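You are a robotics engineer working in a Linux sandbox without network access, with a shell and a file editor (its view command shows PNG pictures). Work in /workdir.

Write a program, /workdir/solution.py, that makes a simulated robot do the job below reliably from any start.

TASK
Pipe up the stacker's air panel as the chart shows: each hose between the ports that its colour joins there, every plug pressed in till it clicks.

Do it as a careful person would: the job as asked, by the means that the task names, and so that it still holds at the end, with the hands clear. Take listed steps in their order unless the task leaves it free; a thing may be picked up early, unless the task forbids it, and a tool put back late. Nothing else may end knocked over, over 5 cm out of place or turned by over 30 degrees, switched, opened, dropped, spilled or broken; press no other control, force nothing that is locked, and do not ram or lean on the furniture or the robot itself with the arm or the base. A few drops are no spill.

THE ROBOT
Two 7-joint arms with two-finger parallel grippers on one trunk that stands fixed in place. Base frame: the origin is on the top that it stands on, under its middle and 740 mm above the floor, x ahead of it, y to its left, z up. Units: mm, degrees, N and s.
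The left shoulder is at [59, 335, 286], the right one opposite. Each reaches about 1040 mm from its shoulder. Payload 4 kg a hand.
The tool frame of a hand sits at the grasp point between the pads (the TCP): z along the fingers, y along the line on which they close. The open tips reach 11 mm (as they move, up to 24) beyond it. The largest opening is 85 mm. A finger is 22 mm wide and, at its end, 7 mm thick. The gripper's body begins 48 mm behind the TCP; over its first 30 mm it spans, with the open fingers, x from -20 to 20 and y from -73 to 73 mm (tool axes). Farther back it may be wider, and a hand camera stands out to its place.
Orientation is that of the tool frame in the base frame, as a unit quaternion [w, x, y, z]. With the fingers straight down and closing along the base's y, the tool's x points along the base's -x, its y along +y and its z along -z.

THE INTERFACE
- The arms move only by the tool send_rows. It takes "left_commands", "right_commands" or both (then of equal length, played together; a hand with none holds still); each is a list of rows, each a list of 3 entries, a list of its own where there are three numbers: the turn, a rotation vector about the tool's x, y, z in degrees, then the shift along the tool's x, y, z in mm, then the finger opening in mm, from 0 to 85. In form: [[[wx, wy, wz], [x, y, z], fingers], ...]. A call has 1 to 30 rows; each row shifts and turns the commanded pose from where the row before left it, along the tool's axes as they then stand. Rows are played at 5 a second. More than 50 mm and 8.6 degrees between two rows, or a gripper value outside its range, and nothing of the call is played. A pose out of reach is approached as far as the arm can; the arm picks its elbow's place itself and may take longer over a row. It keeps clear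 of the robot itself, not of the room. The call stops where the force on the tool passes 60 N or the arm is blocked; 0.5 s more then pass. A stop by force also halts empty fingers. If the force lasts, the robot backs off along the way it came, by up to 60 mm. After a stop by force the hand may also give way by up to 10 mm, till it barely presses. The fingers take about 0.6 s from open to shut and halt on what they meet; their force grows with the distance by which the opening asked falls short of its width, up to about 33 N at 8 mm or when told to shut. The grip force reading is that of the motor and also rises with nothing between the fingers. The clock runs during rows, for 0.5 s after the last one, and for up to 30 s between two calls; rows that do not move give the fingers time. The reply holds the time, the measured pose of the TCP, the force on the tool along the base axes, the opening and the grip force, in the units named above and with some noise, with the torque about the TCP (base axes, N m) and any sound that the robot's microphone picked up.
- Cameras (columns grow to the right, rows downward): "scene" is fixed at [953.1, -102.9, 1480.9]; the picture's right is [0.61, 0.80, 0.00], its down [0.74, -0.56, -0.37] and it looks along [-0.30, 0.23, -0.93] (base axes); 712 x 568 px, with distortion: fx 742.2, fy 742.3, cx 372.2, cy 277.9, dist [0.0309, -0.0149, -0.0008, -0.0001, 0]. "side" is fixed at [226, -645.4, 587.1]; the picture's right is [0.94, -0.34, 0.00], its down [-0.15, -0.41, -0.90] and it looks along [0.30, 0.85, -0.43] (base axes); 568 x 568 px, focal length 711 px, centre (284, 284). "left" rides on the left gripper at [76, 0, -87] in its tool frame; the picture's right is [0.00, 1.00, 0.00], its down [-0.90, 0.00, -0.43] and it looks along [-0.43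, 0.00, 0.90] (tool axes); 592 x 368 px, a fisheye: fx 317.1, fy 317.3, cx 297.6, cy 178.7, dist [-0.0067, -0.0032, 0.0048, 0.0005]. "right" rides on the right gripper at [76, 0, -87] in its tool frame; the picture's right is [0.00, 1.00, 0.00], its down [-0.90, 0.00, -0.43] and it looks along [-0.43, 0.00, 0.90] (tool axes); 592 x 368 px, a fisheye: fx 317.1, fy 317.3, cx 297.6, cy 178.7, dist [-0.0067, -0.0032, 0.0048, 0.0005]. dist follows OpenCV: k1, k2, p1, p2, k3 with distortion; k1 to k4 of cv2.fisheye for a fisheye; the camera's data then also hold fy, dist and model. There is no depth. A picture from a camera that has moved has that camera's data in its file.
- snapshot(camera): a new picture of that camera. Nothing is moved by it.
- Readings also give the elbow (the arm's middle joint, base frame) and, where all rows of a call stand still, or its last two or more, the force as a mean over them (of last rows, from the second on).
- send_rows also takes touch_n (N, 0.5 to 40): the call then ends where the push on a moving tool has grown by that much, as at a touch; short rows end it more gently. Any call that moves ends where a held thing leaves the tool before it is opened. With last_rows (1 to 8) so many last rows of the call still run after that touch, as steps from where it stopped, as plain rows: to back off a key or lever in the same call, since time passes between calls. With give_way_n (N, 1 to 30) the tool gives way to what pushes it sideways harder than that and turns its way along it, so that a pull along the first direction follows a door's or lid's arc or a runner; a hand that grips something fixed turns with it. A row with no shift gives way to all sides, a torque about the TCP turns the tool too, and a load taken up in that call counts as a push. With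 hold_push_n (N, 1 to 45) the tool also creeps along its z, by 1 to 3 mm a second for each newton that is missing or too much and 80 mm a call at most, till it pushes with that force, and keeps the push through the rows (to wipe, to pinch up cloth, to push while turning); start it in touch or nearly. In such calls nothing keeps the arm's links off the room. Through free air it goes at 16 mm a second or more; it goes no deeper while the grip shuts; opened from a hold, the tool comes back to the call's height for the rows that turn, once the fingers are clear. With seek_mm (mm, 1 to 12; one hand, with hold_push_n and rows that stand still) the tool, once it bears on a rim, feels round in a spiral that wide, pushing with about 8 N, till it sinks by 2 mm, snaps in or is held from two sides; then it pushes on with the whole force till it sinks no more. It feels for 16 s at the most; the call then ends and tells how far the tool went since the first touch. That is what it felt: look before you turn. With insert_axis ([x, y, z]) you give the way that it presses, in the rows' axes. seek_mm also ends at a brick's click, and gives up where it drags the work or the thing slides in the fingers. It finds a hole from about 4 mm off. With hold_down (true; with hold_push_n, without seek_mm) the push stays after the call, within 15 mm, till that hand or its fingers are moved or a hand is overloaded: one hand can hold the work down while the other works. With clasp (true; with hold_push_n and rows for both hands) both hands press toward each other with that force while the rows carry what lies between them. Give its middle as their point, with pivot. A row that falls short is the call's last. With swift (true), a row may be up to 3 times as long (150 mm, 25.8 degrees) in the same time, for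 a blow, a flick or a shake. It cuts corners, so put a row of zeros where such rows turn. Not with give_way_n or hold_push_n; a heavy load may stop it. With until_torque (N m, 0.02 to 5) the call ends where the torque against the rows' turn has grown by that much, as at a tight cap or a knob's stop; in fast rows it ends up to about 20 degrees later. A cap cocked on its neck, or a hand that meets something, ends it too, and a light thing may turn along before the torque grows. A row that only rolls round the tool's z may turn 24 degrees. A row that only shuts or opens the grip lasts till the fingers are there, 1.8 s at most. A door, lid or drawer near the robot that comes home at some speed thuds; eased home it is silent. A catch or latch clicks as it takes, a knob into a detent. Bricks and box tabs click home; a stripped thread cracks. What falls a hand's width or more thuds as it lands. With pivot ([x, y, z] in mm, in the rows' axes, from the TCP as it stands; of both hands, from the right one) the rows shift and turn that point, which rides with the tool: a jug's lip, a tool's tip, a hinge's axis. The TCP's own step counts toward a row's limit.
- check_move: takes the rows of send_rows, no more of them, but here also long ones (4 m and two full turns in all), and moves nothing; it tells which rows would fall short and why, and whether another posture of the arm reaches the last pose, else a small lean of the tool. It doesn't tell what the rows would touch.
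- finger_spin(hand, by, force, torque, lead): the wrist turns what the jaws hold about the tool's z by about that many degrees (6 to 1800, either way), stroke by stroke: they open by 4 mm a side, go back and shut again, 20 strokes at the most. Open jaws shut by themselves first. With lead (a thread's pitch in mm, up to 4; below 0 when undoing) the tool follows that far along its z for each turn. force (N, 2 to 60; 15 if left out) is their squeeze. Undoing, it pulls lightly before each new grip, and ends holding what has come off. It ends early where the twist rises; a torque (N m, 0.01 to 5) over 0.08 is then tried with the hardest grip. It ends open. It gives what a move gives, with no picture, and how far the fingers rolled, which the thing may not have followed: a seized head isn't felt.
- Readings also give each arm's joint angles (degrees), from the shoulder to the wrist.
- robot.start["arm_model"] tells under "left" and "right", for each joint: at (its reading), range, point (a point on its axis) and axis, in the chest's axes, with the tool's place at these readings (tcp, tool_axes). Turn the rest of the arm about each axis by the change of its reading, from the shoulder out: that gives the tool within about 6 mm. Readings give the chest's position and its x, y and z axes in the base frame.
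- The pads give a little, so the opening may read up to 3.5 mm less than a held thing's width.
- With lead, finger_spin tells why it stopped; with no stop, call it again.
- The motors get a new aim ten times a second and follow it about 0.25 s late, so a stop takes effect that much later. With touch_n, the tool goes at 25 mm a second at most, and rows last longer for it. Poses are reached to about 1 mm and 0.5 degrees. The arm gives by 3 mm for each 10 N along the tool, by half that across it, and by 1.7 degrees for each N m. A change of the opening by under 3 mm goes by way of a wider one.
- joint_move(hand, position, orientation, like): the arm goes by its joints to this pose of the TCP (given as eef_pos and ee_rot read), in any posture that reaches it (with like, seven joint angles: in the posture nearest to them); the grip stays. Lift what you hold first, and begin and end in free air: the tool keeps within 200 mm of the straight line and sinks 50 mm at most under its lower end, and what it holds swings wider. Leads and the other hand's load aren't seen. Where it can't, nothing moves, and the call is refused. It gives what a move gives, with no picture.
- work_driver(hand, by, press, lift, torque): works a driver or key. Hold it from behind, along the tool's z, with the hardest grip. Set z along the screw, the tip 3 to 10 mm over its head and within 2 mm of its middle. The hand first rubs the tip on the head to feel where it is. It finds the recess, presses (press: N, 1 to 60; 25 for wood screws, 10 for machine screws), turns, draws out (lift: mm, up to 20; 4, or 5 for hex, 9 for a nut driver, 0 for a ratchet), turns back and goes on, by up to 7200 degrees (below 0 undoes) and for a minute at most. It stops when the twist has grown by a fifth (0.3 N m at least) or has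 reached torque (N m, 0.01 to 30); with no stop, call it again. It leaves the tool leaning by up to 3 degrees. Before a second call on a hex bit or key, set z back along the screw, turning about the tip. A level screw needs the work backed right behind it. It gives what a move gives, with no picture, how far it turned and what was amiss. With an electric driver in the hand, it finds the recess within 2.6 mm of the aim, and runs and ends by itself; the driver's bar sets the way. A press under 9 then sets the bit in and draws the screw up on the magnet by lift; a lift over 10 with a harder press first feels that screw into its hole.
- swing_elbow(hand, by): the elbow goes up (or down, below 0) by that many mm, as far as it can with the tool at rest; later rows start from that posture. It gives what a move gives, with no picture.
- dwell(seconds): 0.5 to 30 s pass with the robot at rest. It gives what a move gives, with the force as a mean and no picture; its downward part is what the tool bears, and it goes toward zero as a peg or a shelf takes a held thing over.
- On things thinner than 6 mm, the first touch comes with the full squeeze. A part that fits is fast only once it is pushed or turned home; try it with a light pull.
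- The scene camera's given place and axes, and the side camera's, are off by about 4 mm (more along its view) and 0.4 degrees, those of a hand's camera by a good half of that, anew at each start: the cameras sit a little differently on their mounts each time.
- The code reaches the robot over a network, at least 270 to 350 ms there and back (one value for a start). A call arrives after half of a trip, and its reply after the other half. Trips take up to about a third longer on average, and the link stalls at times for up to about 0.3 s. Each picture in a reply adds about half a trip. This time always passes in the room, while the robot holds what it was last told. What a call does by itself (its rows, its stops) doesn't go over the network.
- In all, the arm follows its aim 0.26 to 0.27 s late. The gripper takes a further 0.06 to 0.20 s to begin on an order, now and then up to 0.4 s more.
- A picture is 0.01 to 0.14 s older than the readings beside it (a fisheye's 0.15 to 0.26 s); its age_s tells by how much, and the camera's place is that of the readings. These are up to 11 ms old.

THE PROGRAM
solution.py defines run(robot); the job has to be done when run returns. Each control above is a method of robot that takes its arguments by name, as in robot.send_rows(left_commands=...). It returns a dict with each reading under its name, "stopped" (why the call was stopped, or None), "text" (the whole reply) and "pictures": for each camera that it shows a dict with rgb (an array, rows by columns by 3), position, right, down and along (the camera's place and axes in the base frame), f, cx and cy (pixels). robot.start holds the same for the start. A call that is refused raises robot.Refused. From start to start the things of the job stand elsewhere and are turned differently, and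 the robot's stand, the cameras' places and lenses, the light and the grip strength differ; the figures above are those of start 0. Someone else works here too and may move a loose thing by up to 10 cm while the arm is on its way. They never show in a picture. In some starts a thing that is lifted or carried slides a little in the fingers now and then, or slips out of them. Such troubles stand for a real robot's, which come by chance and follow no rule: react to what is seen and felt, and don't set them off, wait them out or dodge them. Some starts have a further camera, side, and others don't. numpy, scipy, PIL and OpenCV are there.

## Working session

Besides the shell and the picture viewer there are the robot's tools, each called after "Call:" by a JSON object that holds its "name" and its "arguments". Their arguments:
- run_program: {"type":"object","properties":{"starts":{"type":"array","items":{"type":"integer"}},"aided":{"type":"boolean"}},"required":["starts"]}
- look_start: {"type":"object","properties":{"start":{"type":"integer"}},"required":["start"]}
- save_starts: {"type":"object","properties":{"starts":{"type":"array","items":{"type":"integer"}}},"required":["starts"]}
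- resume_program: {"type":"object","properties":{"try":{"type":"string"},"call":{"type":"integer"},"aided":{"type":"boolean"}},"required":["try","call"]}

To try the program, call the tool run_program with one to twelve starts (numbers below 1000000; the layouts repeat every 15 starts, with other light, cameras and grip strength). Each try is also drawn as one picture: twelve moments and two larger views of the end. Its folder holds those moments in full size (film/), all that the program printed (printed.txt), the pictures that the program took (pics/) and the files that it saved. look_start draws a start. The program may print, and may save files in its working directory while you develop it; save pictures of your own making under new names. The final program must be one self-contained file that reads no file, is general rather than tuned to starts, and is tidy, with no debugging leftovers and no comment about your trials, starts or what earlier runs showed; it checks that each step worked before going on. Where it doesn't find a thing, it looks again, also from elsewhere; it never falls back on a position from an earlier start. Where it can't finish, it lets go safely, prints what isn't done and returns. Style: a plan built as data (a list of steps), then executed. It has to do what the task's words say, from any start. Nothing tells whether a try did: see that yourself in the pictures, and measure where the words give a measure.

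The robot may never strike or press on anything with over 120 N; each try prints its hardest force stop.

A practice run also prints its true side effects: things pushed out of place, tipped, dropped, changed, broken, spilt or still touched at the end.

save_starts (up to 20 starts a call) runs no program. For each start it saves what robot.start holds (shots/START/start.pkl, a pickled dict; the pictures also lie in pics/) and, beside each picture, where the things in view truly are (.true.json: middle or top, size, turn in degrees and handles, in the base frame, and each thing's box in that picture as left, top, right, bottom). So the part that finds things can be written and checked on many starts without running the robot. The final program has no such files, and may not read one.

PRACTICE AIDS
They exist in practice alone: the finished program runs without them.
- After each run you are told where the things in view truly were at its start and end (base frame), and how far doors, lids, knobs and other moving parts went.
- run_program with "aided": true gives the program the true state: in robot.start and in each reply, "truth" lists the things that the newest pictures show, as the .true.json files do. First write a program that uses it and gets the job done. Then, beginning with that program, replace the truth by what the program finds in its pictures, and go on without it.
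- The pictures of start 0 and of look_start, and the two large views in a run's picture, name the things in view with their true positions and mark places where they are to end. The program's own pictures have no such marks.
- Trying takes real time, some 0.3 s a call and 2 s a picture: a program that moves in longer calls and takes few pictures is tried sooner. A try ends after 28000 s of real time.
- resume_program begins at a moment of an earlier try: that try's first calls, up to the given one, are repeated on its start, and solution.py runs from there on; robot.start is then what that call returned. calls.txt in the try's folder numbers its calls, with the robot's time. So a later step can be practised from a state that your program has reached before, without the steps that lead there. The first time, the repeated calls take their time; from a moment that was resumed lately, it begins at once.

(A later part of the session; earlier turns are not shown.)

```bash
cd /workdir/dev; cat src/70_plan.py
```

```text
# ---------------------------------------------------------------- choosing how to hold and seat a plug

TILTS = np.arange(35.0, 76.0, 10.0)   # of the fingers toward the nipple, from square to the plug
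PICK_TILTS = 3                        # of these, so many suit a plug that lies on the bench
ROLLS = np.arange(0.0, 360.0, 15.0)   # the sides of a plug that the hand may come from
BENDS = (-102.0, 102.0)               # from that side round to the other plug, as a hose hangs if it isn't twisted
NARROW_OPENING, OPENING, WIDE_OPENING = 23.0, 32.0, 48.0
HOVER = NIPPLE_LENGTH + 12.0          # over its seat, where a plug is looked at once more
LIFT = 125.0                          # at which a hose held by one plug hangs free of the bench
HURDLE_GAPS = np.array([12, 30, 55])  # by which a plug's middle may pass over another hose
HASTES = np.array([1, 0.45, 2.2])     # for a plug that turns evenly, early or late on its way
STAGING_COST = 14.0                   # of laying a hose out anew before it is picked up
PAUSE_COST = 3.0                      # of leaving a hose half fitted for a while
HAND_COSTS = np.array([0.0, 2.0])


def grip_pose(tilt, depth, side=1, back=0.0):
    """The tool in a plug's frame; side 1 has the camera at the nipple's end.

    The pads' tips go this deep past the axis and stay 4 mm short of the port, or that much farther back.
    """
    t = np.radians(np.asarray(tilt, float))[..., None]
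    z, along = np.cos(t) * [-1, 0, 0] + np.sin(t) * UP, np.sin(t) * [1, 0, 0] + np.cos(t) * UP
    place = np.where(t < 0, -2.0, SLEEVE_HALF - 4 - 22 * np.cos(t)).clip(-9) - np.asarray(back)[..., None]
    corner = np.multiply.outer(depth, [-1, 0, 0]) + place * UP
    return Pose(corner + np.where(t < 0, -11, 11) * along - 23.5 * z, frame(z, np.asarray(side)[..., None] * along))


def grip_depth(plug):
    return 7.0 if plug.lying else 9.5


def cheapest(costs, most):
    """The indices of the lowest costs that aren't blocked, lowest first."""
    order = np.argsort(costs, None)[:most]
    return zip(*np.unravel_index(order[costs.ravel()[order] < BLOCKED], costs.shape))


def strain(swing, twist):
    """The cost of swinging an arch round its seated plug, and of turning the other plug beyond that."""
    return 3 * (swing / 100) ** 4 + 3 * (twist / 90) ** 2 + 3 * (twist / 110) ** 6


def at_angles(costs, angles):
    """Costs that are given at even steps round the compass, for these angles."""
    return np.interp(angles, np.linspace(0, 360, len(costs), endpoint=False), costs, period=360)


@dataclass
class Handling:
    """One way to take a plug and bring it somewhere."""
    hand: str
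    plug: Plug
    start: Pose             # the plug's frame as it is taken
    grip: Pose              # the tool in that frame
    way: list               # the frames that it then passes in straight lines
    cost: float
    end: Pose               # the plug's frame where it is let go
    port: str = None        # None if it is only set down elsewhere
    bend: float = 0.0       # for a first plug: the compass angle from its frame's x to the other plug
    prospects: dict = None  # for a first plug, by port: the costs of its rolls and of the other plug's landings
    stands: tuple = None    # postures to come in from, with their costs and tool poses


class Planner:
    """Weighs the ways to hold plugs, by hand, tilt and roll, against what is in the way."""

    def __init__(self, rig, room, pilot):
        self.rig, self.room, self.pilot = rig, room, pilot
        self.shunned = []  # tool poses of handlings that failed
        self.staged = {colour: [] for colour in COLOURS}  # where each hose has been laid out
        self.kept = {}
        self.pauses = {}   # for a hose that waits half fitted: its first port, and the hose that is fitted meanwhile

    def hard_cost(self, tools, opening=OPENING):
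        """The cost of the hand's nearness to bench, panel, chart and robot."""
        spheres = hand_spheres(opening)
        points = tools.points(spheres[:, :3])
        bench = self.room.bench_gap(points) - spheres[:, 3]
        pads, rest = bench[..., :PADS].min(-1), bench[..., PADS:].min(-1)
        blocks = np.where(points[..., :PADS, 2] > 16, bench[..., :PADS], np.inf).min(-1)
        far = (self.room.far_gap(points) - spheres[:, 3]).min(-1)
        cost = 2 * shortfall(pads, 3) + 9 * shortfall(blocks, 4) + 10 * shortfall(rest, 14) + 14 * shortfall(far, 45)
        return cost + BLOCKED * ((pads < -1.5) | (rest < 1) | (far < 8))

    @staticmethod
    def soft_cost(tools, cloud, lifts=(45, 90, 145, 205)):
        """The cost of the hand's nearness to hoses at these poses, as it backs off, and above them."""
        spheres = hand_spheres(OPENING)
        ways = [tools.backed(back) for back in (0, 35, 70)] + [tools.shifted(lift * UP) for lift in lifts]
        touch = np.max([cloud.cost(way.points(spheres[:, :3]), spheres[:, 3], 14).clip(0, 30) for way in ways[:4]], 0)
        return touch + snag_cost(np.min([cloud.clearance(way) for way in ways], 0))

    def reach_costs(self, tools):
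        """The cost of the best posture of each arm for each pose."""
        costs = np.full((len(HANDS), len(tools.p)), BLOCKED)
        for cost, hand in zip(costs, HANDS):
            index, q = self.rig.arms[hand].postures(tools)
            np.minimum.at(cost, index, self.pilot.posture_cost(hand, q, hoses=False))
            cost += self.stretch_cost(hand, tools, LIFT + 40).clip(0, 15)
        return costs + HAND_COSTS[:, None]

    def rate(self, tools, own, clouds):
        """Costs by (what is in the way, hand, pose): first what is always there, then each cloud."""
        costs = np.zeros((1 + len(clouds), len(HANDS), len(tools.p)))
        costs[0] = self.hard_cost(tools) + sum(
            8 * shortfall(norm(tools.p - old.p) / 40 + norm(turn_of(old.R.T @ tools.R)) / 50, 1) for old in self.shunned)
        free = np.flatnonzero(costs[0, 0] < BLOCKED)
        costs[0][:, free] += self.reach_costs(tools[free])
        free = np.flatnonzero(costs[0].min(0) < BLOCKED)
        if len(free):
            costs[0][:, free] += self.soft_cost(tools[free], own, [])
            for cost, cloud in zip(costs[1:], clouds):
                cost[:, free] = self.soft_cost(tools[free], cloud)
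        return costs

    def holds(self, plug, hose, clouds):
        """The costs of holding this plug of this hose, by (what is in the way, hand, tilt, roll)."""
        tilt, roll = grid(TILTS, ROLLS)
        tools = plug.frames(roll) * grip_pose(tilt, grip_depth(plug))
        costs = self.rate(tools, Cloud(hose.beads(plug)), clouds)
        costs[0] += np.abs(tilt - 52) / 12 + (4 * (wrap(roll) / 15) ** 2 if plug.middle[2] < 20 and plug.lying else 0)
        return costs.reshape(costs.shape[:2] + (len(TILTS), len(ROLLS)))

    def rough_holds(self, plug, hose):
        """Ways to take a plug, or its hose close to it, only to move it: frames, grips and costs by hand."""
        on_bench = plug.lying and plug.middle[2] < 20
        tilt, side, roll, back = grid([-60, -45, -30, -15, 15, 35, 55], [1, -1], [-12, 0, 12] if on_bench else ROLLS[::2], [0, 18, 38])
        starts, grips = plug.frames(roll), grip_pose(tilt, np.where(back, 5.5 if plug.lying else 8, grip_depth(plug)), side, back)
        costs = self.rate(starts * grips, Cloud(hose.beads(plug)), [self.pilot.cloud]).sum(0)
        costs += np.abs(wrap(roll)) / (4 if on_bench else 40) * plug.lying + 0.5 * (side < 0) + 5 * (back > 0)
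        return starts, grips, costs + 20 * ramp(plug.match, 0.65, 0.4)

    def openings(self, hose, plug, tool):
        """The openings with which to try reaching for a plug in turn: a narrow one fits between close neighbours."""
        pads = hand_spheres(OPENING)[:PADS]
        others = Cloud(self.room.cloud(hose.colour).beads, hose.beads(plug))
        crowded = others.cost(tool.points(pads[:, :3]), pads[:, 3], 3) > 1.5
        return [NARROW_OPENING] if crowded else [OPENING, NARROW_OPENING]

    def hanging(self, seated, azimuth):
        """The hose as it stands when one plug is seated and the arch points this way."""
        place = seated.middle * [1, 1, 0] + ARCH_SPAN * heading(azimuth)
        place = place + (self.room.ground(place) + SLEEVE_HALF + NIPPLE_LENGTH) * UP
        return Hose(seated.colour, [seated, Plug(seated.colour, place, -UP, GUESSED)])

    def landing_costs(self, port):
        """By compass angle from a first plug in this port: the risk that the other one lands on or against something."""
        azimuth, off, span = grid(ROLLS, [-6, 0, 6], ARCH_SPAN + np.array([-9, 0, 9]))
        places = self.room.port(port) * [1, 1, 0] + span[:, None] * heading(azimuth + off) + 31 * UP
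        gaps = np.minimum(self.room.bench_gap(places) / 14, self.room.far_gap(places) / 35 + 0.34) - SLEEVE_RADIUS / 14
        return 20 * shortfall(gaps.clip(0), 1).reshape(len(ROLLS), -1).mean(1)

    def load_cost(self, work):
        """A cost for tool poses by what the hose that hangs from the fingers would come near."""
        room, plug_frame = self.room, work.grip.inverse()
        shape = np.array([(0, 25), (0, -60), (3, -120), (10, -175), (35, -195), (55, -160), (65, -100), (72, -40),
                          (76, 20)]) @ [heading(-work.bend), UP]
        droop = np.array([0, 5, 15, 30, 55, 80, 100, 110, 115])[:, None] * UP

        def cost(tools):
            frames = tools * plug_frame
            points = frames.points(shape) - droop
            gaps = np.minimum(room.bench_gap(points) + 25, room.far_gap(points) - 10).min(-1)
            upset = ramp(frames.R[..., 2, 0], -0.1, -0.7) + ramp(frames.R[..., 2, 2], 0.3, 0.9)
            return (shortfall(gaps.clip(-20), 50) + self.pilot.cloud.cost(points, 20, 35) + 0.7 * upset
                    + 0.6 * ramp(room.edge_gap(points).mean(-1), 90, 0) + 0.15 * ramp(frames.p[..., 2], 150, 500))

        return cost

    def arch(self, colour):
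        """The hose as it will stand in the end."""
        return Cloud(Hose(colour, [self.room.seated(colour, port) for port in self.room.hoses[colour].ports]).beads())

    def half_arch(self, colour, port):
        """The hose as it stands with one plug in this port and the other away from the panel's middle."""
        seated = self.room.seated(colour, port)
        return Cloud(self.hanging(seated, bearing(seated.middle - self.room.panel.points(PANEL_MIDDLE))).beads())

    def landed_costs(self, seated, clouds):
        """The costs of taking a first plug's partner, by (what is in the way, where it lands, hand, tilt, roll)."""
        landings = []
        for azimuth in ROLLS[::2]:
            hose = self.hanging(seated, azimuth)
            costs = self.holds(hose.plugs[1], hose, clouds)
            drop = np.concatenate([hose.curve()[8::2], hose.plugs[1].middle + np.arange(0, 260, 20)[:, None] * UP])
            costs[0] += 12 * shortfall(self.room.far_gap(drop).min(), 45)
            costs[1:] += np.reshape([4 * cloud.cost(drop, 8, 30) for cloud in clouds], (-1, 1, 1, 1))
            landings.append(costs)
        return np.stack(landings, 1)

    def carry_costs(self, a, b, clouds):
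        """The costs of bringing that partner to seat b, by (what is in the way, where it lands, hand, tilt, roll, new roll)."""
        share, out = np.array([0.2, 0.5, 0.8]), (b.middle - a.middle) * [1, 1, 0]
        swing = wrap(bearing(out) - ROLLS[::2])[:, None]
        places = (ARCH_SPAN + share * (norm(out) - ARCH_SPAN))[:, None] * heading(ROLLS[::2, None] + share * swing)
        twist = wrap(ROLLS - ROLLS[:, None] - swing[..., None])
        passed = ROLLS[:, None] + np.multiply.outer(share ** HASTES[:, None], swing[..., None] + twist)
        _, station, landing, _, _ = np.indices(passed.shape, sparse=True)
        passed = np.rint(passed / ROLLS[1]).astype(int) % len(ROLLS)
        held = a.frames(ROLLS) * grip_pose(TILTS[:, None], grip_depth(a))
        costs = []
        for cloud in [Cloud(), *clouds]:
            height = max(130, cloud.hurdle(a.middle, b.middle) + HURDLE_GAPS[0])
            tools = held.shifted(places[:, :, None, None] + (height - a.middle[2]) * UP)
            cost = snag_cost(cloud.clearance(tools)) + [self.stretch_cost(hand, tools, 0) for hand in HANDS]
            costs.append(np.float32(cost.clip(0, 60))[:, landing, station, :, passed].max(1).min(0).transpose(0, 3, 4, 1, 2))
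        return np.float32([costs[0] + strain(swing[..., None], twist)[:, None, None]] + [cost - costs[0] for cost in costs[1:]])

    def tables(self, hose, clouds):
        """By first port: the costs of seating the first plug, of taking, carrying and seating the second, and of waiting.

        They are kept while the hoses in the way stay as they are.
        """
        key = (hose.colour, len(self.shunned), *(cloud.arches.tobytes() for cloud in clouds))
        if key not in self.kept:
            self.kept[key] = {}
            for a, b in itertools.permutations(self.room.seated(hose.colour, port) for port in hose.ports):
                places = a.middle[:2] + ARCH_SPAN * heading(ROLLS)[:, None, :2]
                waiting = [25 * shortfall(norm(places - cloud.arches[:, :2]).min(-1), 130) for cloud in clouds]
                self.kept[key][a.port] = (
                    self.holds(a, Hose(a.colour, [a]), clouds), self.landed_costs(a, clouds), self.carry_costs(a, b, clouds),
                    self.holds(b, Hose(a.colour, [a, b]), clouds), np.array(waiting))

    def prospects(self, tables, present, coming):
        """By first port: the costs of the seating by (hand, tilt, roll), and of all the rest by where the other plug lands.

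        Of what is in the way in the tables, some is present all along and some comes between the two plugs.
        """
        result = {}
        for port, (first, *rest, waiting) in tables.items():
            take, carry, second = (np.tensordot([1, *np.add(present, coming)], table, 1) for table in rest)
            finish = (take[..., None] + carry + second[:, :, None]).min((1, 2, 3, 4)).clip(0, 100)
            result[port] = (np.tensordot([1, *present], first, 1),
                            at_angles(finish, ROLLS) + self.landing_costs(port) + np.dot(coming, waiting))
        return result

    def outlook(self, hose):
        """A hose's prospects as things stand now."""
        port, inner = self.pauses.get(hose.colour, (None, None))
        if inner is None:
            return self.prospects(self.tables(hose, [self.pilot.cloud]), [1], [0])
        prospects = self.prospects(self.tables(hose, [self.pilot.cloud, self.arch(inner)]), [1, 0], [0, 1])
        return {name: (first + 25 * (name != port), finish) for name, (first, finish) in prospects.items()}

    @staticmethod
    def seating_costs(prospects):
        """The cost of the whole hose by (first port, bend, hand, tilt, roll) of the first seating."""
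        return np.array([[first + at_angles(finish, ROLLS + bend) for bend in BENDS] for first, finish in prospects.values()])
< truncated lines 251-327 >
...ures(Pose.joined([tool]))[1]
        if not len(q):
            return q, np.zeros(0), tool
        tools, postures, costs = [tool], [q], [np.zeros(len(q))]
        for lift in lifts:
            tools.append(tool.shifted(lift * UP))
            q, cost = self.pilot.trace(hand, q, tools[-2:])
            postures.append(q)
            costs.append(np.maximum(cost, costs[-1]))
        costs[1] = costs[1] + 6
        return np.concatenate(postures[1:]), np.concatenate(costs[1:]), Pose.joined([t for t in tools[1:] for _ in q])

    def best(self, options, most):
        """The cheapest of the first few handlings once their postures are worked out, or None."""
        best = None
        for tried, option in enumerate(options):
            limit = BLOCKED if best is None else best.cost
            if best is not None and tried >= most:
                break
            if option.cost < limit - 1 and self.complete(option).cost < limit:
                best = option
        return best

    def first_plug(self, hose, fussy):
        """How to seat one plug of a hose that lies loose; None if it can't be or, when fussy, is better laid out anew."""
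        self.pilot.take_stock(carried=hose.colour)
        prospects = self.outlook(hose)
        picks, choices = self.pick_costs(hose)
        seatings = self.seating_costs(prospects)
        costs = seatings + picks[..., None]
        costs[costs > seatings[..., :PICK_TILTS, :].min() + (STAGING_COST if fussy else 60)] = BLOCKED

        def options():
            for i, bend, hand, tilt, roll in cheapest(costs, 40):
                (plug, pick_roll), port = choices[bend, hand, tilt], list(prospects)[i]
                start, seat = plug.frames(pick_roll), self.room.seated(hose.colour, port).frames(ROLLS[roll])
                yield Handling(HANDS[hand], plug, start, grip_pose(TILTS[tilt], grip_depth(plug)), [start.shifted(LIFT * UP)],
                               costs[i, bend, hand, tilt, roll], seat, port, BENDS[bend],
                               {name: (first[hand, tilt], finish) for name, (first, finish) in prospects.items()})

        return self.best(options(), 6)

    def turn_to_land(self, work, reluctance, unease):
        """Chooses a held first plug's port and roll anew for where the other plug is; tells whether they change.

        Reluctance is the cost of any change, unease that of staying about as it is.
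        """
        rolls, ports = np.arange(0.0, 360.0, 5.0), list(work.prospects)
        change = np.abs(wrap(rolls - bearing(work.end.R[:, 0])))
        costs = np.array([at_angles(first, rolls) + at_angles(finish, rolls + work.bend) + change / 40 + reluctance * (change > 1)
                          + (4 + reluctance if port != work.port else unease * shortfall(change, 45))
                          for port, (first, finish) in work.prospects.items()])
        for i, j in cheapest(costs, 30):
            if ports[i] == work.port and change[j] < 1:
                break
            seat = self.room.seated(work.plug.colour, ports[i]).frames(rolls[j])
            if self.over(work.hand, seat * work.grip)[1].min(initial=BLOCKED) < BLOCKED:
                work.port, work.end = ports[i], seat
                return True
        return False

    @staticmethod
    def upright(plug):
        """The least turn that stands a plug on its nipple."""
        return turn(unit(np.cross(plug.axis, -UP)) * angle_between(plug.axis, -UP))

    def second_plug(self, hose, fussy):
        """How to seat the plug that hangs from the arch; None if it can't be or, when fussy, is better stood elsewhere."""
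        port = next(port for port in hose.ports if port != hose.seated[0].port)
        self.pilot.take_stock(carried=hose.colour)
        anchor, plug, seated = hose.seated[0], hose.loose[0], self.room.seated(hose.colour, port)
        takes = self.holds(plug, hose, [self.pilot.cloud]).sum(0)
        seats = self.holds(seated, Hose(hose.colour, [anchor, seated]), [self.pilot.cloud]).sum(0)
        starts, ends = plug.frames(ROLLS), seated.frames(ROLLS)
        swing = wrap(bearing(seated.middle - anchor.middle) - bearing(plug.middle - anchor.middle))
        twist = wrap(ROLLS - bearing(apply(self.upright(plug), starts.R[..., 0]))[:, None] - swing)
        costs = takes[..., None] + seats[:, :, None] + strain(swing, twist)
        if fussy and costs.min() > self.finish_costs(hose).min() + takes.min().clip(0, 5) + 2 * STAGING_COST:
            return None

        def options():
            for hand, tilt, i, j in cheapest(costs, 60):
                grip = grip_pose(TILTS[tilt], grip_depth(plug))
                way, cost = self.way_round(HANDS[hand], anchor, starts[i], ends[j], swing + twist[i, j], grip)
                yield Handling(HANDS[hand], plug, starts[i], grip, way, costs[hand, tilt, i, j] + cost, ends[j], port)

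        return self.best(options(), 14)

    def pressing(self, hose, plug):
        """How to take a seated plug to press it once more, or None."""
        self.pilot.take_stock(carried=hose.colour)
        costs, seats = self.holds(plug, hose, [self.pilot.cloud]).sum(0), plug.frames(ROLLS)
        return self.best((Handling(HANDS[hand], plug, seats[roll], grip_pose(TILTS[tilt], grip_depth(plug), back=3), [seats[roll]],
                                   costs[hand, tilt, roll], seats[roll], plug.port) for hand, tilt, roll in cheapest(costs, 30)), 6)

    def finish_costs(self, hose):
        """The cost of seating a hose's second plug, by the compass angle at which it would stand from the first."""
        return self.outlook(hose)[hose.seated[0].port][1]

    def badly_placed(self, hose):
        """Whether the plug that hangs from the arch is worth standing elsewhere."""
        self.pilot.take_stock(carried=hose.colour)
        costs = self.finish_costs(hose)
        return at_angles(costs, bearing(hose.loose[0].middle - hose.seated[0].middle)) > costs.min() + 1.5 * STAGING_COST

    def shifting(self, hose):
        """How to take the plug that hangs from the arch out of a bad place and stand it in a better one, or None."""
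        self.pilot.take_stock(carried=hose.colour)
        anchor, plug = hose.seated[0], hose.loose[0]
        swings = wrap(ROLLS - bearing(plug.middle - anchor.middle))
        landings = self.finish_costs(hose) + np.abs(swings) / 15
        starts, grips, takes = self.rough_holds(plug, hose)
        options = []
        for (hand, i), (j,) in itertools.product(cheapest(takes, 6), cheapest(landings, 3)):
            yaws = swings[j] + np.array([0, -40, 40])
            ends = Pose(np.tile(self.hanging(anchor, ROLLS[j]).plugs[1].middle, (len(yaws), 1)),
                        spin(UP, yaws) @ self.upright(plug) @ starts.R[i])
            costs = self.rate(ends * grips[i], Cloud(), [self.pilot.cloud]).sum(0)[hand] + [0, 3, 3]
            for k, in cheapest(costs, 1):
                way, cost = self.way_round(HANDS[hand], anchor, starts[i], ends[k], yaws[k], grips[i])
                options.append(Handling(HANDS[hand], plug, starts[i], grips[i], way, takes[hand, i] + landings[j] + costs[k] + cost, ends[k]))
        return self.best(sorted(options, key=lambda option: option.cost), 6)

    def way_round(self, hand, anchor, start, seat, yaw, grip):
        """The best way for a plug round the hose's seated end to just over its new seat, and its cost."""
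        share, spheres, others = np.linspace(0, 1, 7), hand_spheres(16), self.pilot.cloud
        own = Cloud(Hose(anchor.colour, [anchor]).beads(anchor), Hose(anchor.colour, [anchor]).beads()[:30])
        out = [(pose.p - anchor.middle) * [1, 1, 0] for pose in (start, seat)]
        angle = bearing(out[0]) + share * wrap(bearing(out[1]) - bearing(out[0]))
        tipped = turn(ramp(share, -0.1, 0.6)[:, None] * turn_of(turn(-yaw * UP) @ seat.R @ start.R.T)) @ start.R
        best, hurdle = (None, np.inf), others.hurdle(anchor.middle, seat.p)
        heights = hurdle + HURDLE_GAPS if hurdle > 100 else [115, 160, 205, 245, 280]
        for height, bulge, haste, ends in zip(*grid(heights, [0, -25, 45, 90], HASTES, [0.85, 0.55])):
            radius = norm(out[0]) + share * (norm(out[1]) - norm(out[0])) + bulge * np.sin(np.pi * share)
            level = np.maximum(height * np.array([ends, ends + 0.3, 1, 1, 1, ends + 0.3, ends]).clip(0, 1), max(start.p[2], seat.p[2]) + 40)
            taut = np.hypot(radius, 1.25 * (level - anchor.middle[2])).max()
            cost = 15 * ramp(taut, 240, 320) ** 2 + height / 200 + abs(bulge) / 200 + 0.5 * (haste != 1) + 1.5 * (ends < 0.8)
            if taut > 320 or cost > best[1]:
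                continue
            places = anchor.middle * [1, 1, 0] + radius[:, None] * heading(angle) + level[:, None] * UP
            way = [Pose(p, R) for p, R in zip(places, spin(UP, yaw * share ** haste) @ tipped)] + [seat.shifted(HOVER * UP)]
            frames = steps_through([start, *way], 22, 15)[1:]
            tools = frames * grip
            points = tools.points(spheres[:, :3])
            touch = (2 * others.cost(frames.points([[0, 0, s] for s in (20, 0, -25, -60)]), 7, 25)
                     + sum(cloud.cost(points, spheres[:, 3], 14) + snag_cost(cloud.clearance(tools)) for cloud in (others, own)))
            cost += touch.max() + self.hard_cost(tools[2:], 16).max() + self.stretch_cost(hand, tools, 0).max()
            best = min(best, (way, cost), key=lambda found: found[1])
        return best

    @staticmethod
    def shape(hose, plug):
        """Points of a loose hose in the frame of one of its plugs, flattened as it would lie."""
        points = np.concatenate([hose.curve()[::3]] + [p.at(np.array([22, -12])) for p in hose.plugs])
        return plug.frames(0).local(points) * [0, 1, 1]

    def wishes(self, hose, plug):
        """The best ways to pick a loose hose up: the hand, the tool's pose in this plug's frame and the cost of the rest."""
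        costs = self.seating_costs(self.outlook(hose)).min((0, 4))[..., :PICK_TILTS]
        wishes = []
        for end in hose.plugs:
            place = plug.frames(0).inverse() * end.frames(0)
            place = Pose(place.p * [0, 1, 1], frame(place.R[:, 2] * [0, 1, 1], [1, 0, 0]))
            wishes += [(HANDS[hand], place * grip_pose(TILTS[tilt], 7.0), costs[hose.side(end), hand, tilt] + 6 * (end is not plug))
                       for hand, tilt in np.ndindex(costs.shape[1:])]
        wishes.sort(key=lambda wish: wish[2])
        return [wish for wish in wishes[:6] if wish[2] < wishes[0][2] + 20]

    def places(self, plug, shape, wishes):
        """Frames in which this plug could lie on the bench to be picked up well, and their costs."""
        x, y, yaw = grid(np.arange(-390, 391, 30), np.arange(-390, 391, 30), ROLLS)
        frames = Pose(plug.middle * [1, 1, 0] + np.stack([x, y, SLEEVE_RADIUS + 0 * x], -1), frame(heading(yaw), UP))
        points = frames.points(shape) * [1, 1, 0] + SLEEVE_RADIUS * UP
        outside = self.room.outside(points).max(-1)
        frames, points, outside = (v[outside < 40] for v in (frames, points, outside))
        body = frames.points([[0, 0, 24], [0, 0, 0], [0, 0, -35]])
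        ground = self.room.ground(frames.points([(0, y, z) for y in (-28, 28) for z in (-35, 0, 35)]))
        costs = (4 * ramp(outside, 0, 40) + 10 * shortfall(self.room.bench_gap(points + 22 * UP).min(-1), 24)
                 + 20 * shortfall(self.room.far_gap(points).min(-1), 50) + self.pilot.cloud.cost(points, 4, 20).clip(0, 4)
                 + 8 * self.pilot.cloud.cost(body, 10, 25) + 12 * shortfall(self.room.edge_gap(points).min(-1) - 15, 45)
                 + BLOCKED * (self.room.edge_gap(points).min(-1) < 25) + BLOCKED * (ground.max(-1) > 0))
        costs += norm(frames.p - plug.middle) / 80 + angle_between(frames.R[..., 2], plug.axis) / 60
        costs += sum(7 * shortfall(norm(frames.p - place), 300) for place in self.staged[plug.colour])
        rest = np.array([cost + 2 * self.stretch_cost(hand, frames * tool) for hand, tool, cost in wishes])
        keep = np.argsort(costs + rest.min(0))[:400]
        frames, costs = frames[keep], costs[keep] + np.min(
            [cost[keep] + 2 * self.rate(frames[keep] * tool, Cloud(), [self.pilot.cloud]).sum(0)[HANDS.index(hand)]
             for (hand, tool, _), cost in zip(wishes, rest)], 0)
        return frames[costs < BLOCKED], costs[costs < BLOCKED]

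    def stretch_cost(self, hand, tools, lift=LIFT):
        """A quick estimate of how far an arm must stretch to reach these poses and lift from them."""
        spare = np.minimum(self.rig.arms[hand].spare(tools), self.rig.arms[hand].spare(tools.shifted(lift * UP)))
        return 7 * shortfall(spare, 60) + BLOCKED * (spare < LEAST_SPARE)

    def put_downs(self, frames, costs, hand, grip, most):
        """The best frames in which to let a plug go at these places, its nipple dipped if need be, with their costs."""
        place, dip = grid(np.arange(len(costs)), [0, 15, 30])
        ends = frames[place] * Pose(dip[:, None] * [0.27, 0, 0], spin(np.array([0, -1.0, 0]), dip))
        total = costs[place] + dip / 15 + self.stretch_cost(hand, ends * grip)
        keep = np.argsort(total)[:200]
        total = total[keep] + self.rate(ends[keep] * grip, Cloud(), [self.pilot.cloud]).sum(0)[HANDS.index(hand)]
        return [(ends[keep[i]], total[i]) for i, in cheapest(total, most)]

    @staticmethod
    def way_down(end, shape):
        """A way down to the bench that lands the drooping other plug first and then draws away from it."""
        return [end.shifted(55 * UP + 25 * np.sign(shape[:, 1].sum()) * end.R[:, 1]), end.shifted(14 * UP)]

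    def staging(self, hose):
        """How to lay a hose out anew so that it can be picked up at a useful tilt, or None."""
        self.pilot.take_stock(carried=hose.colour)
        options = []
        for plug in hose.plugs:
            shape = self.shape(hose, plug)
            starts, grips, takes = self.rough_holds(plug, hose)
            frames, costs = self.places(plug, shape, self.wishes(hose, plug))
            costs += 15 * shortfall(norm(frames.p - plug.middle) + angle_between(frames.R[..., 2], plug.axis), 90)
            for hand, i in cheapest(takes, 5 if len(costs) else 0):
                for end, cost in self.put_downs(frames, costs, HANDS[hand], grips[i], 3):
                    lift = (LIFT + self.room.ground(line(starts.p[i], end.p, 12)).max()) * UP
                    way = [starts[i].shifted(lift), end.shifted(lift)]
                    swept = steps_through(way, 30, 12).points(shape) - 35 * UP
                    cost += 2 * self.pilot.cloud.cost(swept, 8, 25).max() + 10 * shortfall(self.room.far_gap(swept).min(), 35)
                    options.append(Handling(HANDS[hand], plug, starts[i], grips[i], way + self.way_down(end, shape),
                                            takes[hand, i] + cost, end))
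        return self.best(sorted(options, key=lambda option: option.cost), 6)
```

```bash
cd /workdir/dev; cat src/80_job.py
```

```text
# ---------------------------------------------------------------- the job

class Job:
    """Fits the hoses with the hand that the scout uses."""

    def __init__(self, robot):
        self.rig, self.room = Rig(robot), Room()
        self.pilot = Pilot(self.rig, self.room)
        self.planner = Planner(self.rig, self.room, self.pilot)
        self.scout = Scout(self.rig, self.room, self.pilot)
        self.tried = None  # the handling under way, as it was planned
        self.work = None   # the same while the fingers are at the plug, with the grip as it was found to be
        self.misses = dict.fromkeys(COLOURS, 0)   # how often in a row the fingers didn't get a plug
        self.tangles = dict.fromkeys(COLOURS, 0)  # how often a hose was laid down again as it didn't hang free

    @property
    def hand(self):
        return self.scout.hand

    @property
    def holding(self):
        if self.work is None or self.rig.opening[self.hand] > 0:
            return False
        return (13.5 if self.work.port else 1.5) < self.rig.width(self.hand) < 17.5

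    @property
    def held(self):
        """The frame of the plug in the fingers."""
        return self.rig.pose(self.hand) * self.work.grip.inverse()

    def take(self, option):
        """Closes the fingers on a plug, after a last look at it from close by."""
        rig, hand, hose = self.rig, option.hand, self.room.hoses[option.plug.colour]
        self.tried = option
        self.misses[hose.colour] += 1
        self.scout.use(hand)
        if abs(rig.width(hand) - OPENING) > 3:
            rig.stay(hand, opening=OPENING)
        self.pilot.take_stock(hand)
        self.pilot.travel(hand, *option.stands)
        tool = option.start * option.grip
        away = rig.pose(hand).p - tool.p
        if norm(away) > 100 and rig.move(hand, tool.shifted(75 * unit(away)), mm=10, touch_n=8):
            raise Setback(f"the hand met something on its way to the {hose.colour} plug")
        plug = option.plug if option.plug.port else self.last_look(hose, option.plug)
        place = Pose(plug.middle, frame(plug.axis, option.start.R[:, 0]))
        self.work = replace(option, plug=plug, start=place)
        self.reach_in(place * option.grip, self.planner.openings(hose, plug, place * option.grip))
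        rig.stay(hand, opening=0)
        if not self.holding:
            raise Setback(f"the fingers closed to {rig.width(hand):.0f} mm, not on the {hose.colour} plug")
        self.misses[hose.colour] = 0
        inside, flat = rig.pose(hand).inverse() * place, np.array([1, 0, 1])
        self.work.grip = Pose(inside.p * flat, frame(inside.R[:, 2] * flat, inside.R[:, 0] * flat)).inverse()

    def last_look(self, hose, expected):
        """The plug as it is seen now; one that hangs from an arch may be hidden, as long as it isn't seen elsewhere."""
        seen = self.scout.refresh(hose)
        plug = min(seen, key=lambda plug: norm(plug.middle - expected.middle), default=None)
        if (plug and norm(plug.middle - expected.middle) < 14 and angle_between(plug.axis, expected.axis) < 16
                and (len(plug.views) > 1 or plug.flat)):
            return plug
        if hose.seated and not any(plug.match > CLEAR_MATCH for plug in seen):
            hose.plugs = hose.seated + [expected]
            return expected
        raise Setback(f"the {hose.colour} plug isn't where it was")

    def reach_in(self, tool, openings):
        """Brings the open fingers round a plug, with one opening after the other till they get there."""
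        rig, hand = self.rig, self.hand
        near = tool.shifted(22 * unit(rig.pose(hand).p - tool.p))
        for opening in openings:
            if not rig.move(hand, near, mm=8, opening=opening, touch_n=12):
                rig.move(hand, tool, mm=4, touch_n=6 if opening == OPENING else 10)
            if norm(rig.pose(hand).p - tool.p) < 4.3:
                return
        raise Setback(f"the fingers met something on their way to the {self.work.plug.colour} plug")

    def carry(self, *frames, **options):
        """Takes the held plug straight through these frames."""
        stopped = self.rig.move(self.hand, *(pose * self.work.grip for pose in frames), **options)
        if stopped or not self.holding:
            raise Setback(f"carrying the {self.work.plug.colour} plug failed: {stopped or 'it left the fingers'}")

    def fly(self, goal, **lifts):
        """Takes the held plug, with the whole hose hanging from it, to high over this frame."""
        self.pilot.take_stock(self.hand, self.work.plug.colour)
        self.pilot.travel(self.hand, *self.planner.over(self.hand, goal * self.work.grip, **lifts), self.planner.load_cost(self.work))
        if not self.holding:
            raise Setback(f"the {self.work.plug.colour} plug left the fingers")

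    def turned_for(self, other, reluctance, unease=0):
        """Notes on which side a held first plug's partner is; tells whether that calls for another way to seat it."""
        if other is not None:
            self.work.bend = wrap(bearing(other.middle - self.held.p) - bearing(self.held.R[:, 0]))
        return self.planner.turn_to_land(self.work, reluctance, unease)

    def line_up(self):
        """Brings a first plug to just over its port, turned so that the other plug comes down on free ground."""
        work, colour = self.work, self.work.plug.colour
        self.fly(work.end)
        for _ in range(3):
            hanging = self.scout.hanging(colour, self.held.p)
            if not self.turned_for(hanging, 0.4):
                break
            self.fly(work.end)
        for attempt in range(3):
            above = self.held
            self.carry(work.end.shifted(HOVER * UP), mm=12)
            landed = self.scout.partner(colour, self.held.p, 0, 90)
            if not hanging and not landed and self.tangles[colour] < 2:
                self.tangles[colour] += 1
                self.carry(above, mm=12)
                raise Setback(f"the other end of the {colour} hose doesn't hang free")
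            perched = landed and (landed.middle[2] > 39 or angle_between(landed.axis, -UP) > 28)
            if not landed or not self.turned_for(landed, 6 if attempt < 2 else BLOCKED, 14 * perched):
                break
            self.carry(above, mm=12)
            self.fly(work.end)

    def push_home(self, aim, seek):
        """From just over its port, presses the held plug in at this frame, harder and harder; tells whether it clicked."""
        rig, hand, work, snaps = self.rig, self.hand, self.work, self.rig.snaps

        def height():
            return self.held.p[2] - aim.p[2]

        def hopeful():
            return rig.snaps == snaps and self.holding and norm((self.held.p - aim.p)[:2]) < 10.5

        def press():
            for push in (16, 22, 28):
                if hopeful() and height() > -5:
                    on_rim = height() > (NIPPLE_LENGTH - 3.5 if push == 16 else 5)
                    rig.press(hand, push, seek if on_rim else None)
            rig.press(hand, 2)

        rig.move(hand, aim.shifted((NIPPLE_LENGTH + 4) * UP) * work.grip, mm=4, touch_n=8)
        rig.move(hand, aim.shifted(3 * UP) * work.grip, mm=2, touch_n=5)
        press()
        if hopeful() and height() < 5:
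            self.grip_higher()
            press()
        return rig.snaps > snaps

    def grip_higher(self):
        """Takes a new hold farther up a plug that is nearly home, as the pads may be resting on the port."""
        rig, hand, work = self.rig, self.hand, self.work
        rig.stay(hand, opening=NARROW_OPENING)
        rig.move(hand, work.end.shifted(7 * UP) * work.grip, mm=3, touch_n=8)
        rig.stay(hand, opening=0)
        work.grip = work.end.shifted(2 * UP).inverse() * rig.pose(hand)

    def press_in(self):
        """Seats the plug that is held just over its port, and lets go of it."""
        work, hose = self.work, self.room.hoses[self.work.plug.colour]
        for seek, nearer in ((5, 0), (6, 5), (9, 0)):
            clicked = self.push_home(work.end.shifted(nearer * work.end.R[:, 0]), seek)
            if clicked or not self.holding:
                break
            self.carry(self.held.shifted(NIPPLE_LENGTH * UP), work.end.shifted(HOVER * UP), mm=3)
        else:
            raise Setback(f"the {hose.colour} plug didn't click into {work.port}")
        plug = self.room.seated(hose.colour, work.port)
        hose.plugs = [plug] + hose.seated if hose.seated else self.planner.hanging(plug, bearing(work.end.R[:, 0]) + work.bend).plugs
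        hose.sway = np.zeros((2, 3))
        self.let_go(OPENING)
        if not clicked or self.scout.gaping(self.scout.look(), plug):
            plug.port, plug.match = None, GUESSED
            raise Setback(f"the {hose.colour} plug isn't in {work.port}")

    def set_down(self, end):
        """Lowers the held plug to this frame, or till it rests on something, and lets go of it."""
        self.rig.move(self.hand, end * self.work.grip, mm=4, touch_n=5)
        hose, plug = self.room.hoses[self.work.plug.colour], self.work.plug
        if hose.seated:
            hose.plugs = hose.seated + [Plug(hose.colour, end.p, end.R[:, 2], GUESSED)]
        else:
            lying = Pose(end.p * [1, 1, 0] + SLEEVE_RADIUS * UP, frame(end.R[:, 2] * [1, 1, 0], UP))
            moved = lying * plug.frames(0).inverse()
            hose.plugs = [Plug(hose.colour, moved.points(p.middle), moved.R @ p.axis, GUESSED) for p in hose.plugs]
            hose.sway = hose.sway @ moved.R.T
            self.planner.staged[hose.colour].append(end.p)
        self.let_go(WIDE_OPENING if plug.lying and not hose.seated else OPENING)

    def let_go(self, opening):
        self.work = self.tried = None
        self.scout.views = []
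        self.rig.stay(self.hand, opening=opening)
        self.pilot.back_off(self.hand)

    def shift(self, move):
        self.take(move)
        self.carry(*move.way, mm=12)
        self.set_down(move.end)

    def prepare(self, hose, plan, remedy):
        """Finds a hose's loose plugs and a good way to seat one, first moving it as the remedy says if there is none."""
        for attempt in range(4):
            self.scout.locate(hose)
            option = plan(hose, fussy=attempt < 2)
            if attempt == 3 or option is not None and self.misses[hose.colour] % 4 < 2:
                break
            move = remedy(hose)
            if move is None:
                option = option or plan(hose, fussy=False)
                break
            self.shift(move)
        if option is None:
            raise Stuck(f"no {hose.colour} plug can be taken as it lies")
        return option

    def seat_first(self, hose):
        self.take(self.prepare(hose, self.planner.first_plug, self.planner.staging))
        self.carry(*self.work.way, mm=15)
        self.line_up()
        self.press_in()

    def seat_second(self, hose):
        self.take(self.prepare(hose, self.planner.second_plug, self.planner.shifting))
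        self.carry(self.work.start.shifted(15 * UP), mm=8)
        self.carry(*self.work.way, mm=10, touch_n=9)
        self.press_in()
        fit_sway([self.scout.look(), self.scout.scene()], hose)

    def press_again(self, hose, plug):
        option = self.planner.pressing(hose, plug)
        if option is None:
            raise Stuck(f"the plug in {plug.port} may be unlatched, and can't be reached")
        self.take(option)
        for push in (16, 22, 2):
            self.rig.press(self.hand, push)
        plug.tugged = False
        self.let_go(OPENING)

    def stand_aside(self, hose):
        """Sees to it that the loose plug of a hose that is to wait stands out of the way."""
        self.scout.locate(hose)
        move = self.planner.shifting(hose) if self.planner.badly_placed(hose) else None
        if move is not None:
            self.shift(move)
            self.scout.locate(hose)

    def fit(self, colour, plugs=2):
        """Goes on with a hose till so many of its plugs are seated."""
        hose = self.room.hoses[colour]
        if self.rig.pops:
            self.scout.check_ports()
        if plugs == 2:
            self.planner.pauses.pop(colour, None)
        if not hose.seated:
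            self.seat_first(hose)
        if len(hose.seated) < 2:
            self.seat_second(hose) if plugs == 2 else self.stand_aside(hose)
        for plug in hose.seated:
            if plug.tugged and plugs == 2:
                self.press_again(hose, plug)

    def put_back(self):
        """Takes a held second plug back the way it came."""
        work = self.work
        passed = work.way[:np.argmin([norm(pose.p - self.held.p) for pose in [work.start, *work.way]])]
        if passed:
            self.carry(*passed[::-1], work.start.shifted(HOVER * UP), mm=12)
        self.set_down(work.start)

    def lay_down(self):
        """Lays a hose that is held by one plug on a free part of the bench."""
        work, hose = self.work, self.room.hoses[self.work.plug.colour]
        if norm(self.held.p - work.start.p) < 30:
            return self.set_down(work.start)
        self.rig.move(self.hand, self.rig.pose(self.hand).shifted(max(0, 170 - self.held.p[2]) * UP), mm=15)
        self.pilot.take_stock(carried=hose.colour)
        shape = self.planner.shape(hose, work.plug)
        for end, _ in self.planner.put_downs(*self.planner.places(work.plug, shape, self.planner.wishes(hose, work.plug)), self.hand, work.grip, 30)[::3]:
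            with contextlib.suppress(Unreachable):
                self.fly(end, lifts=(LIFT, 170, 240))
                self.carry(*self.planner.way_down(end, shape), mm=12)
                return self.set_down(end)

    def recover(self):
        """Frees the hand after a setback, and no longer trusts what was known of the hose's loose plugs."""
        if self.tried is None:
            return
        hose, grip = self.room.hoses[self.tried.plug.colour], self.tried.grip
        self.planner.shunned += [self.tried.start * grip] + ([self.work.end * grip] if self.holding else [])
        self.tried = None
        if self.holding and not self.work.plug.port:
            with contextlib.suppress(Setback):
                self.put_back() if hose.seated else self.lay_down()
        if self.holding and not hose.seated:
            tool = self.rig.pose(self.hand)
            self.rig.move(self.hand, tool.shifted(-tool.p[2] * UP), mm=5, touch_n=4)
        hose.plugs = hose.seated + [Plug(hose.colour, plug.middle, plug.axis, GUESSED) for plug in hose.loose]
        if self.work is not None:
            self.let_go(OPENING)

    def clear_hands(self):
        self.pilot.park(self.hand)


@dataclass
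class Step:
    what: str
    action: object
    arguments: tuple = ()
    tries: int = 3


def execute(job, plan):
    """Does the steps in turn, each again after a setback; returns those that stay undone."""
    undone = []
    for step in plan:
        for attempt in itertools.count(1):
            try:
                step.action(*step.arguments)
                break
            except Setback as setback:
                print(f"{step.what}: {setback}")
                with contextlib.suppress(Setback):
                    job.recover()
                if attempt == step.tries or isinstance(setback, Stuck):
                    undone.append(step.what)
                    break
    return undone


def run(robot):
    job = Job(robot)
    scout, hoses = job.scout, job.room.hoses
    for step in [Step("find the panel", scout.find_panel), Step("read the chart", scout.read_chart),
                 Step("survey the ports", scout.survey_ports), Step("find the hoses", scout.find_hoses)]:
        if execute(job, [step]):
            print(f"Not done: no hose is fitted, as the robot couldn't {step.what}.")
            return
    turns = job.planner.order()
    for _ in range(4):
        execute(job, [Step(f"fit the {colour} hose", job.fit, (colour, plugs), tries=6) for colour, plugs in turns]
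                + [Step("check the ports", scout.check_ports)])
        turns = [(colour, 2) for colour, hose in hoses.items() if not hose.fitted]
        if not turns:
            break
    undone = [f"fit the {colour} hose" for colour, _ in turns] + execute(job, [Step("clear the hands", job.clear_hands)])
    print("Not done: " + "; ".join(undone) if undone else "All hoses are in.")
```

```bash
cd /workdir/dev; sed -n 249,330p src/70_plan.py; echo ......; sed -n '/def staging/,$p' src/70_plan.py | tail -n +19
```

```text
        """The cost of the whole hose by (first port, bend, hand, tilt, roll) of the first seating."""
        return np.array([[first + at_angles(finish, ROLLS + bend) for bend in BENDS] for first, finish in prospects.values()])

    def pick_costs(self, hose):
        """The cost of picking a loose hose up, by (bend, hand, tilt), with the plug and roll."""
        costs = np.full((2, len(HANDS), len(TILTS)), BLOCKED)
        choices = np.empty(costs.shape, object)
        for plug in hose.plugs:
            holds = self.holds(plug, hose, [self.room.cloud(hose.colour)]).sum(0) + 20 * ramp(plug.match, 0.65, 0.4)
            for hand, tilt in np.ndindex(holds.shape[:2]):
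                roll = ROLLS[holds[hand, tilt].argmin()]
                side = hose.side(plug)
                if holds[hand, tilt].min() < costs[side, hand, tilt]:
                    costs[side, hand, tilt], choices[side, hand, tilt] = holds[hand, tilt].min(), (plug, roll)
        return costs, choices

    def order(self):
        """The order in which the hoses are least in each other's way, as pairs of a colour and the plugs then seated.

        Of two hoses that cross, one may wait with its first plug seated till the other is in.
        """
        hoses = self.room.hoses
        self.pilot.take_stock()
        arches = {colour: self.arch(colour) for colour in hoses}
        crossing = [(a, b) for a, b in itertools.permutations(hoses, 2) if arches[a].hurdle(*map(self.room.port, hoses[b].ports))]
        things, tables, picks = {}, {}, {}
        for colour, hose in hoses.items():
            things[colour] = {other: arches[other] for other in hoses if other != colour} | {
                port: self.half_arch(a, port) for a, b in crossing if b == colour for port in hoses[a].ports}
            tables[colour] = self.tables(hose, things[colour].values())
            picks[colour] = np.minimum(self.pick_costs(hose)[0], STAGING_COST + BLOCKED * (TILTS > TILTS[PICK_TILTS - 1]))

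        def costs(colour, present, coming=()):
            prospects = self.prospects(tables[colour], *([int(name in names) for name in things[colour]] for names in (present, coming)))
            return dict(zip(prospects, (self.seating_costs(prospects) + picks[colour][..., None]).min((1, 2, 3, 4))))

        @functools.cache
        def rest(done):
            turns = [(min(costs(colour, done).values()), [(colour, 2)], {}) for colour in hoses if colour not in done]
            turns += [(cost + min(costs(b, done | {port}).values()) + PAUSE_COST, [(a, 1), (b, 2), (a, 2)], {a: (port, b)})
                      for a, b in crossing if not done & {a, b} for port, cost in costs(a, done, [b]).items()]
            plans = [(cost + after[0], steps + after[1], pauses | after[2]) for cost, steps, pauses in turns
                     for after in [rest(done | {colour for colour, _ in steps})]]
            return min(plans, key=lambda plan: plan[0], default=(0, [], {}))

        _, steps, self.pauses = rest(frozenset())
        return steps

    def complete(self, option):
        """Adds to a handling the postures from which the arm can do all of it, and the least cost of these."""
        hand, pilot, arm = option.hand, self.pilot, self.rig.arms[option.hand]
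        tool = option.start * option.grip
        q = arm.postures(Pose.joined([tool]))[1]
        if not len(q):
            option.cost = BLOCKED
            return option
        end, costs = pilot.trace(hand, q, [tool] + [pose * option.grip for pose in option.way])
        if option.prospects:
            over, over_costs, _ = self.over(hand, option.end * option.grip)
            costs += (np.abs(end[:, None] - over).max(-1) / 40 + over_costs).min(-1, initial=BLOCKED)
        else:
            leaving = self.ways_out(hand, end, option.way[-1] * option.grip, pilot.cloud)[1]
            costs += leaving.reshape(-1, len(q)).min(0) / 2
        stands, coming, tools = self.ways_out(hand, q, tool, self.room.cloud())
        option.stands = stands, np.resize(costs, len(coming)) + coming / 2 + BLOCKED * (coming >= BLOCKED), tools
        option.cost += (option.stands[1] + 0.2 * pilot.travel_time(hand, option.stands[0])).min()
        return option

    def ways_out(self, hand, q, tool, cloud):
        """The postures out in the open to which these lead in a straight line, their costs and tool poses."""
        exits = list(self.pilot.exits(hand, tool, cloud))
        traced = [self.pilot.trace(hand, q, [tool, end]) for end, _ in exits]
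        return (np.concatenate([ends for ends, _ in traced]),
                np.concatenate([strain + cost for (_, strain), (_, cost) in zip(traced, exits)]),
                Pose.joined([end for end, _ in exits for _ in q]))

    def over(self, hand, tool, lifts=(150, 220, 300)):
        """The postures from which the tool can come straight down to this pose, their costs and tool poses."""
        q = self.rig.arms[hand].postures(Pose.joined([tool]))[1]
        if not len(q):
            return q, np.zeros(0), tool
        tools, postures, costs = [tool], [q], [np.zeros(len(q))]
......
```

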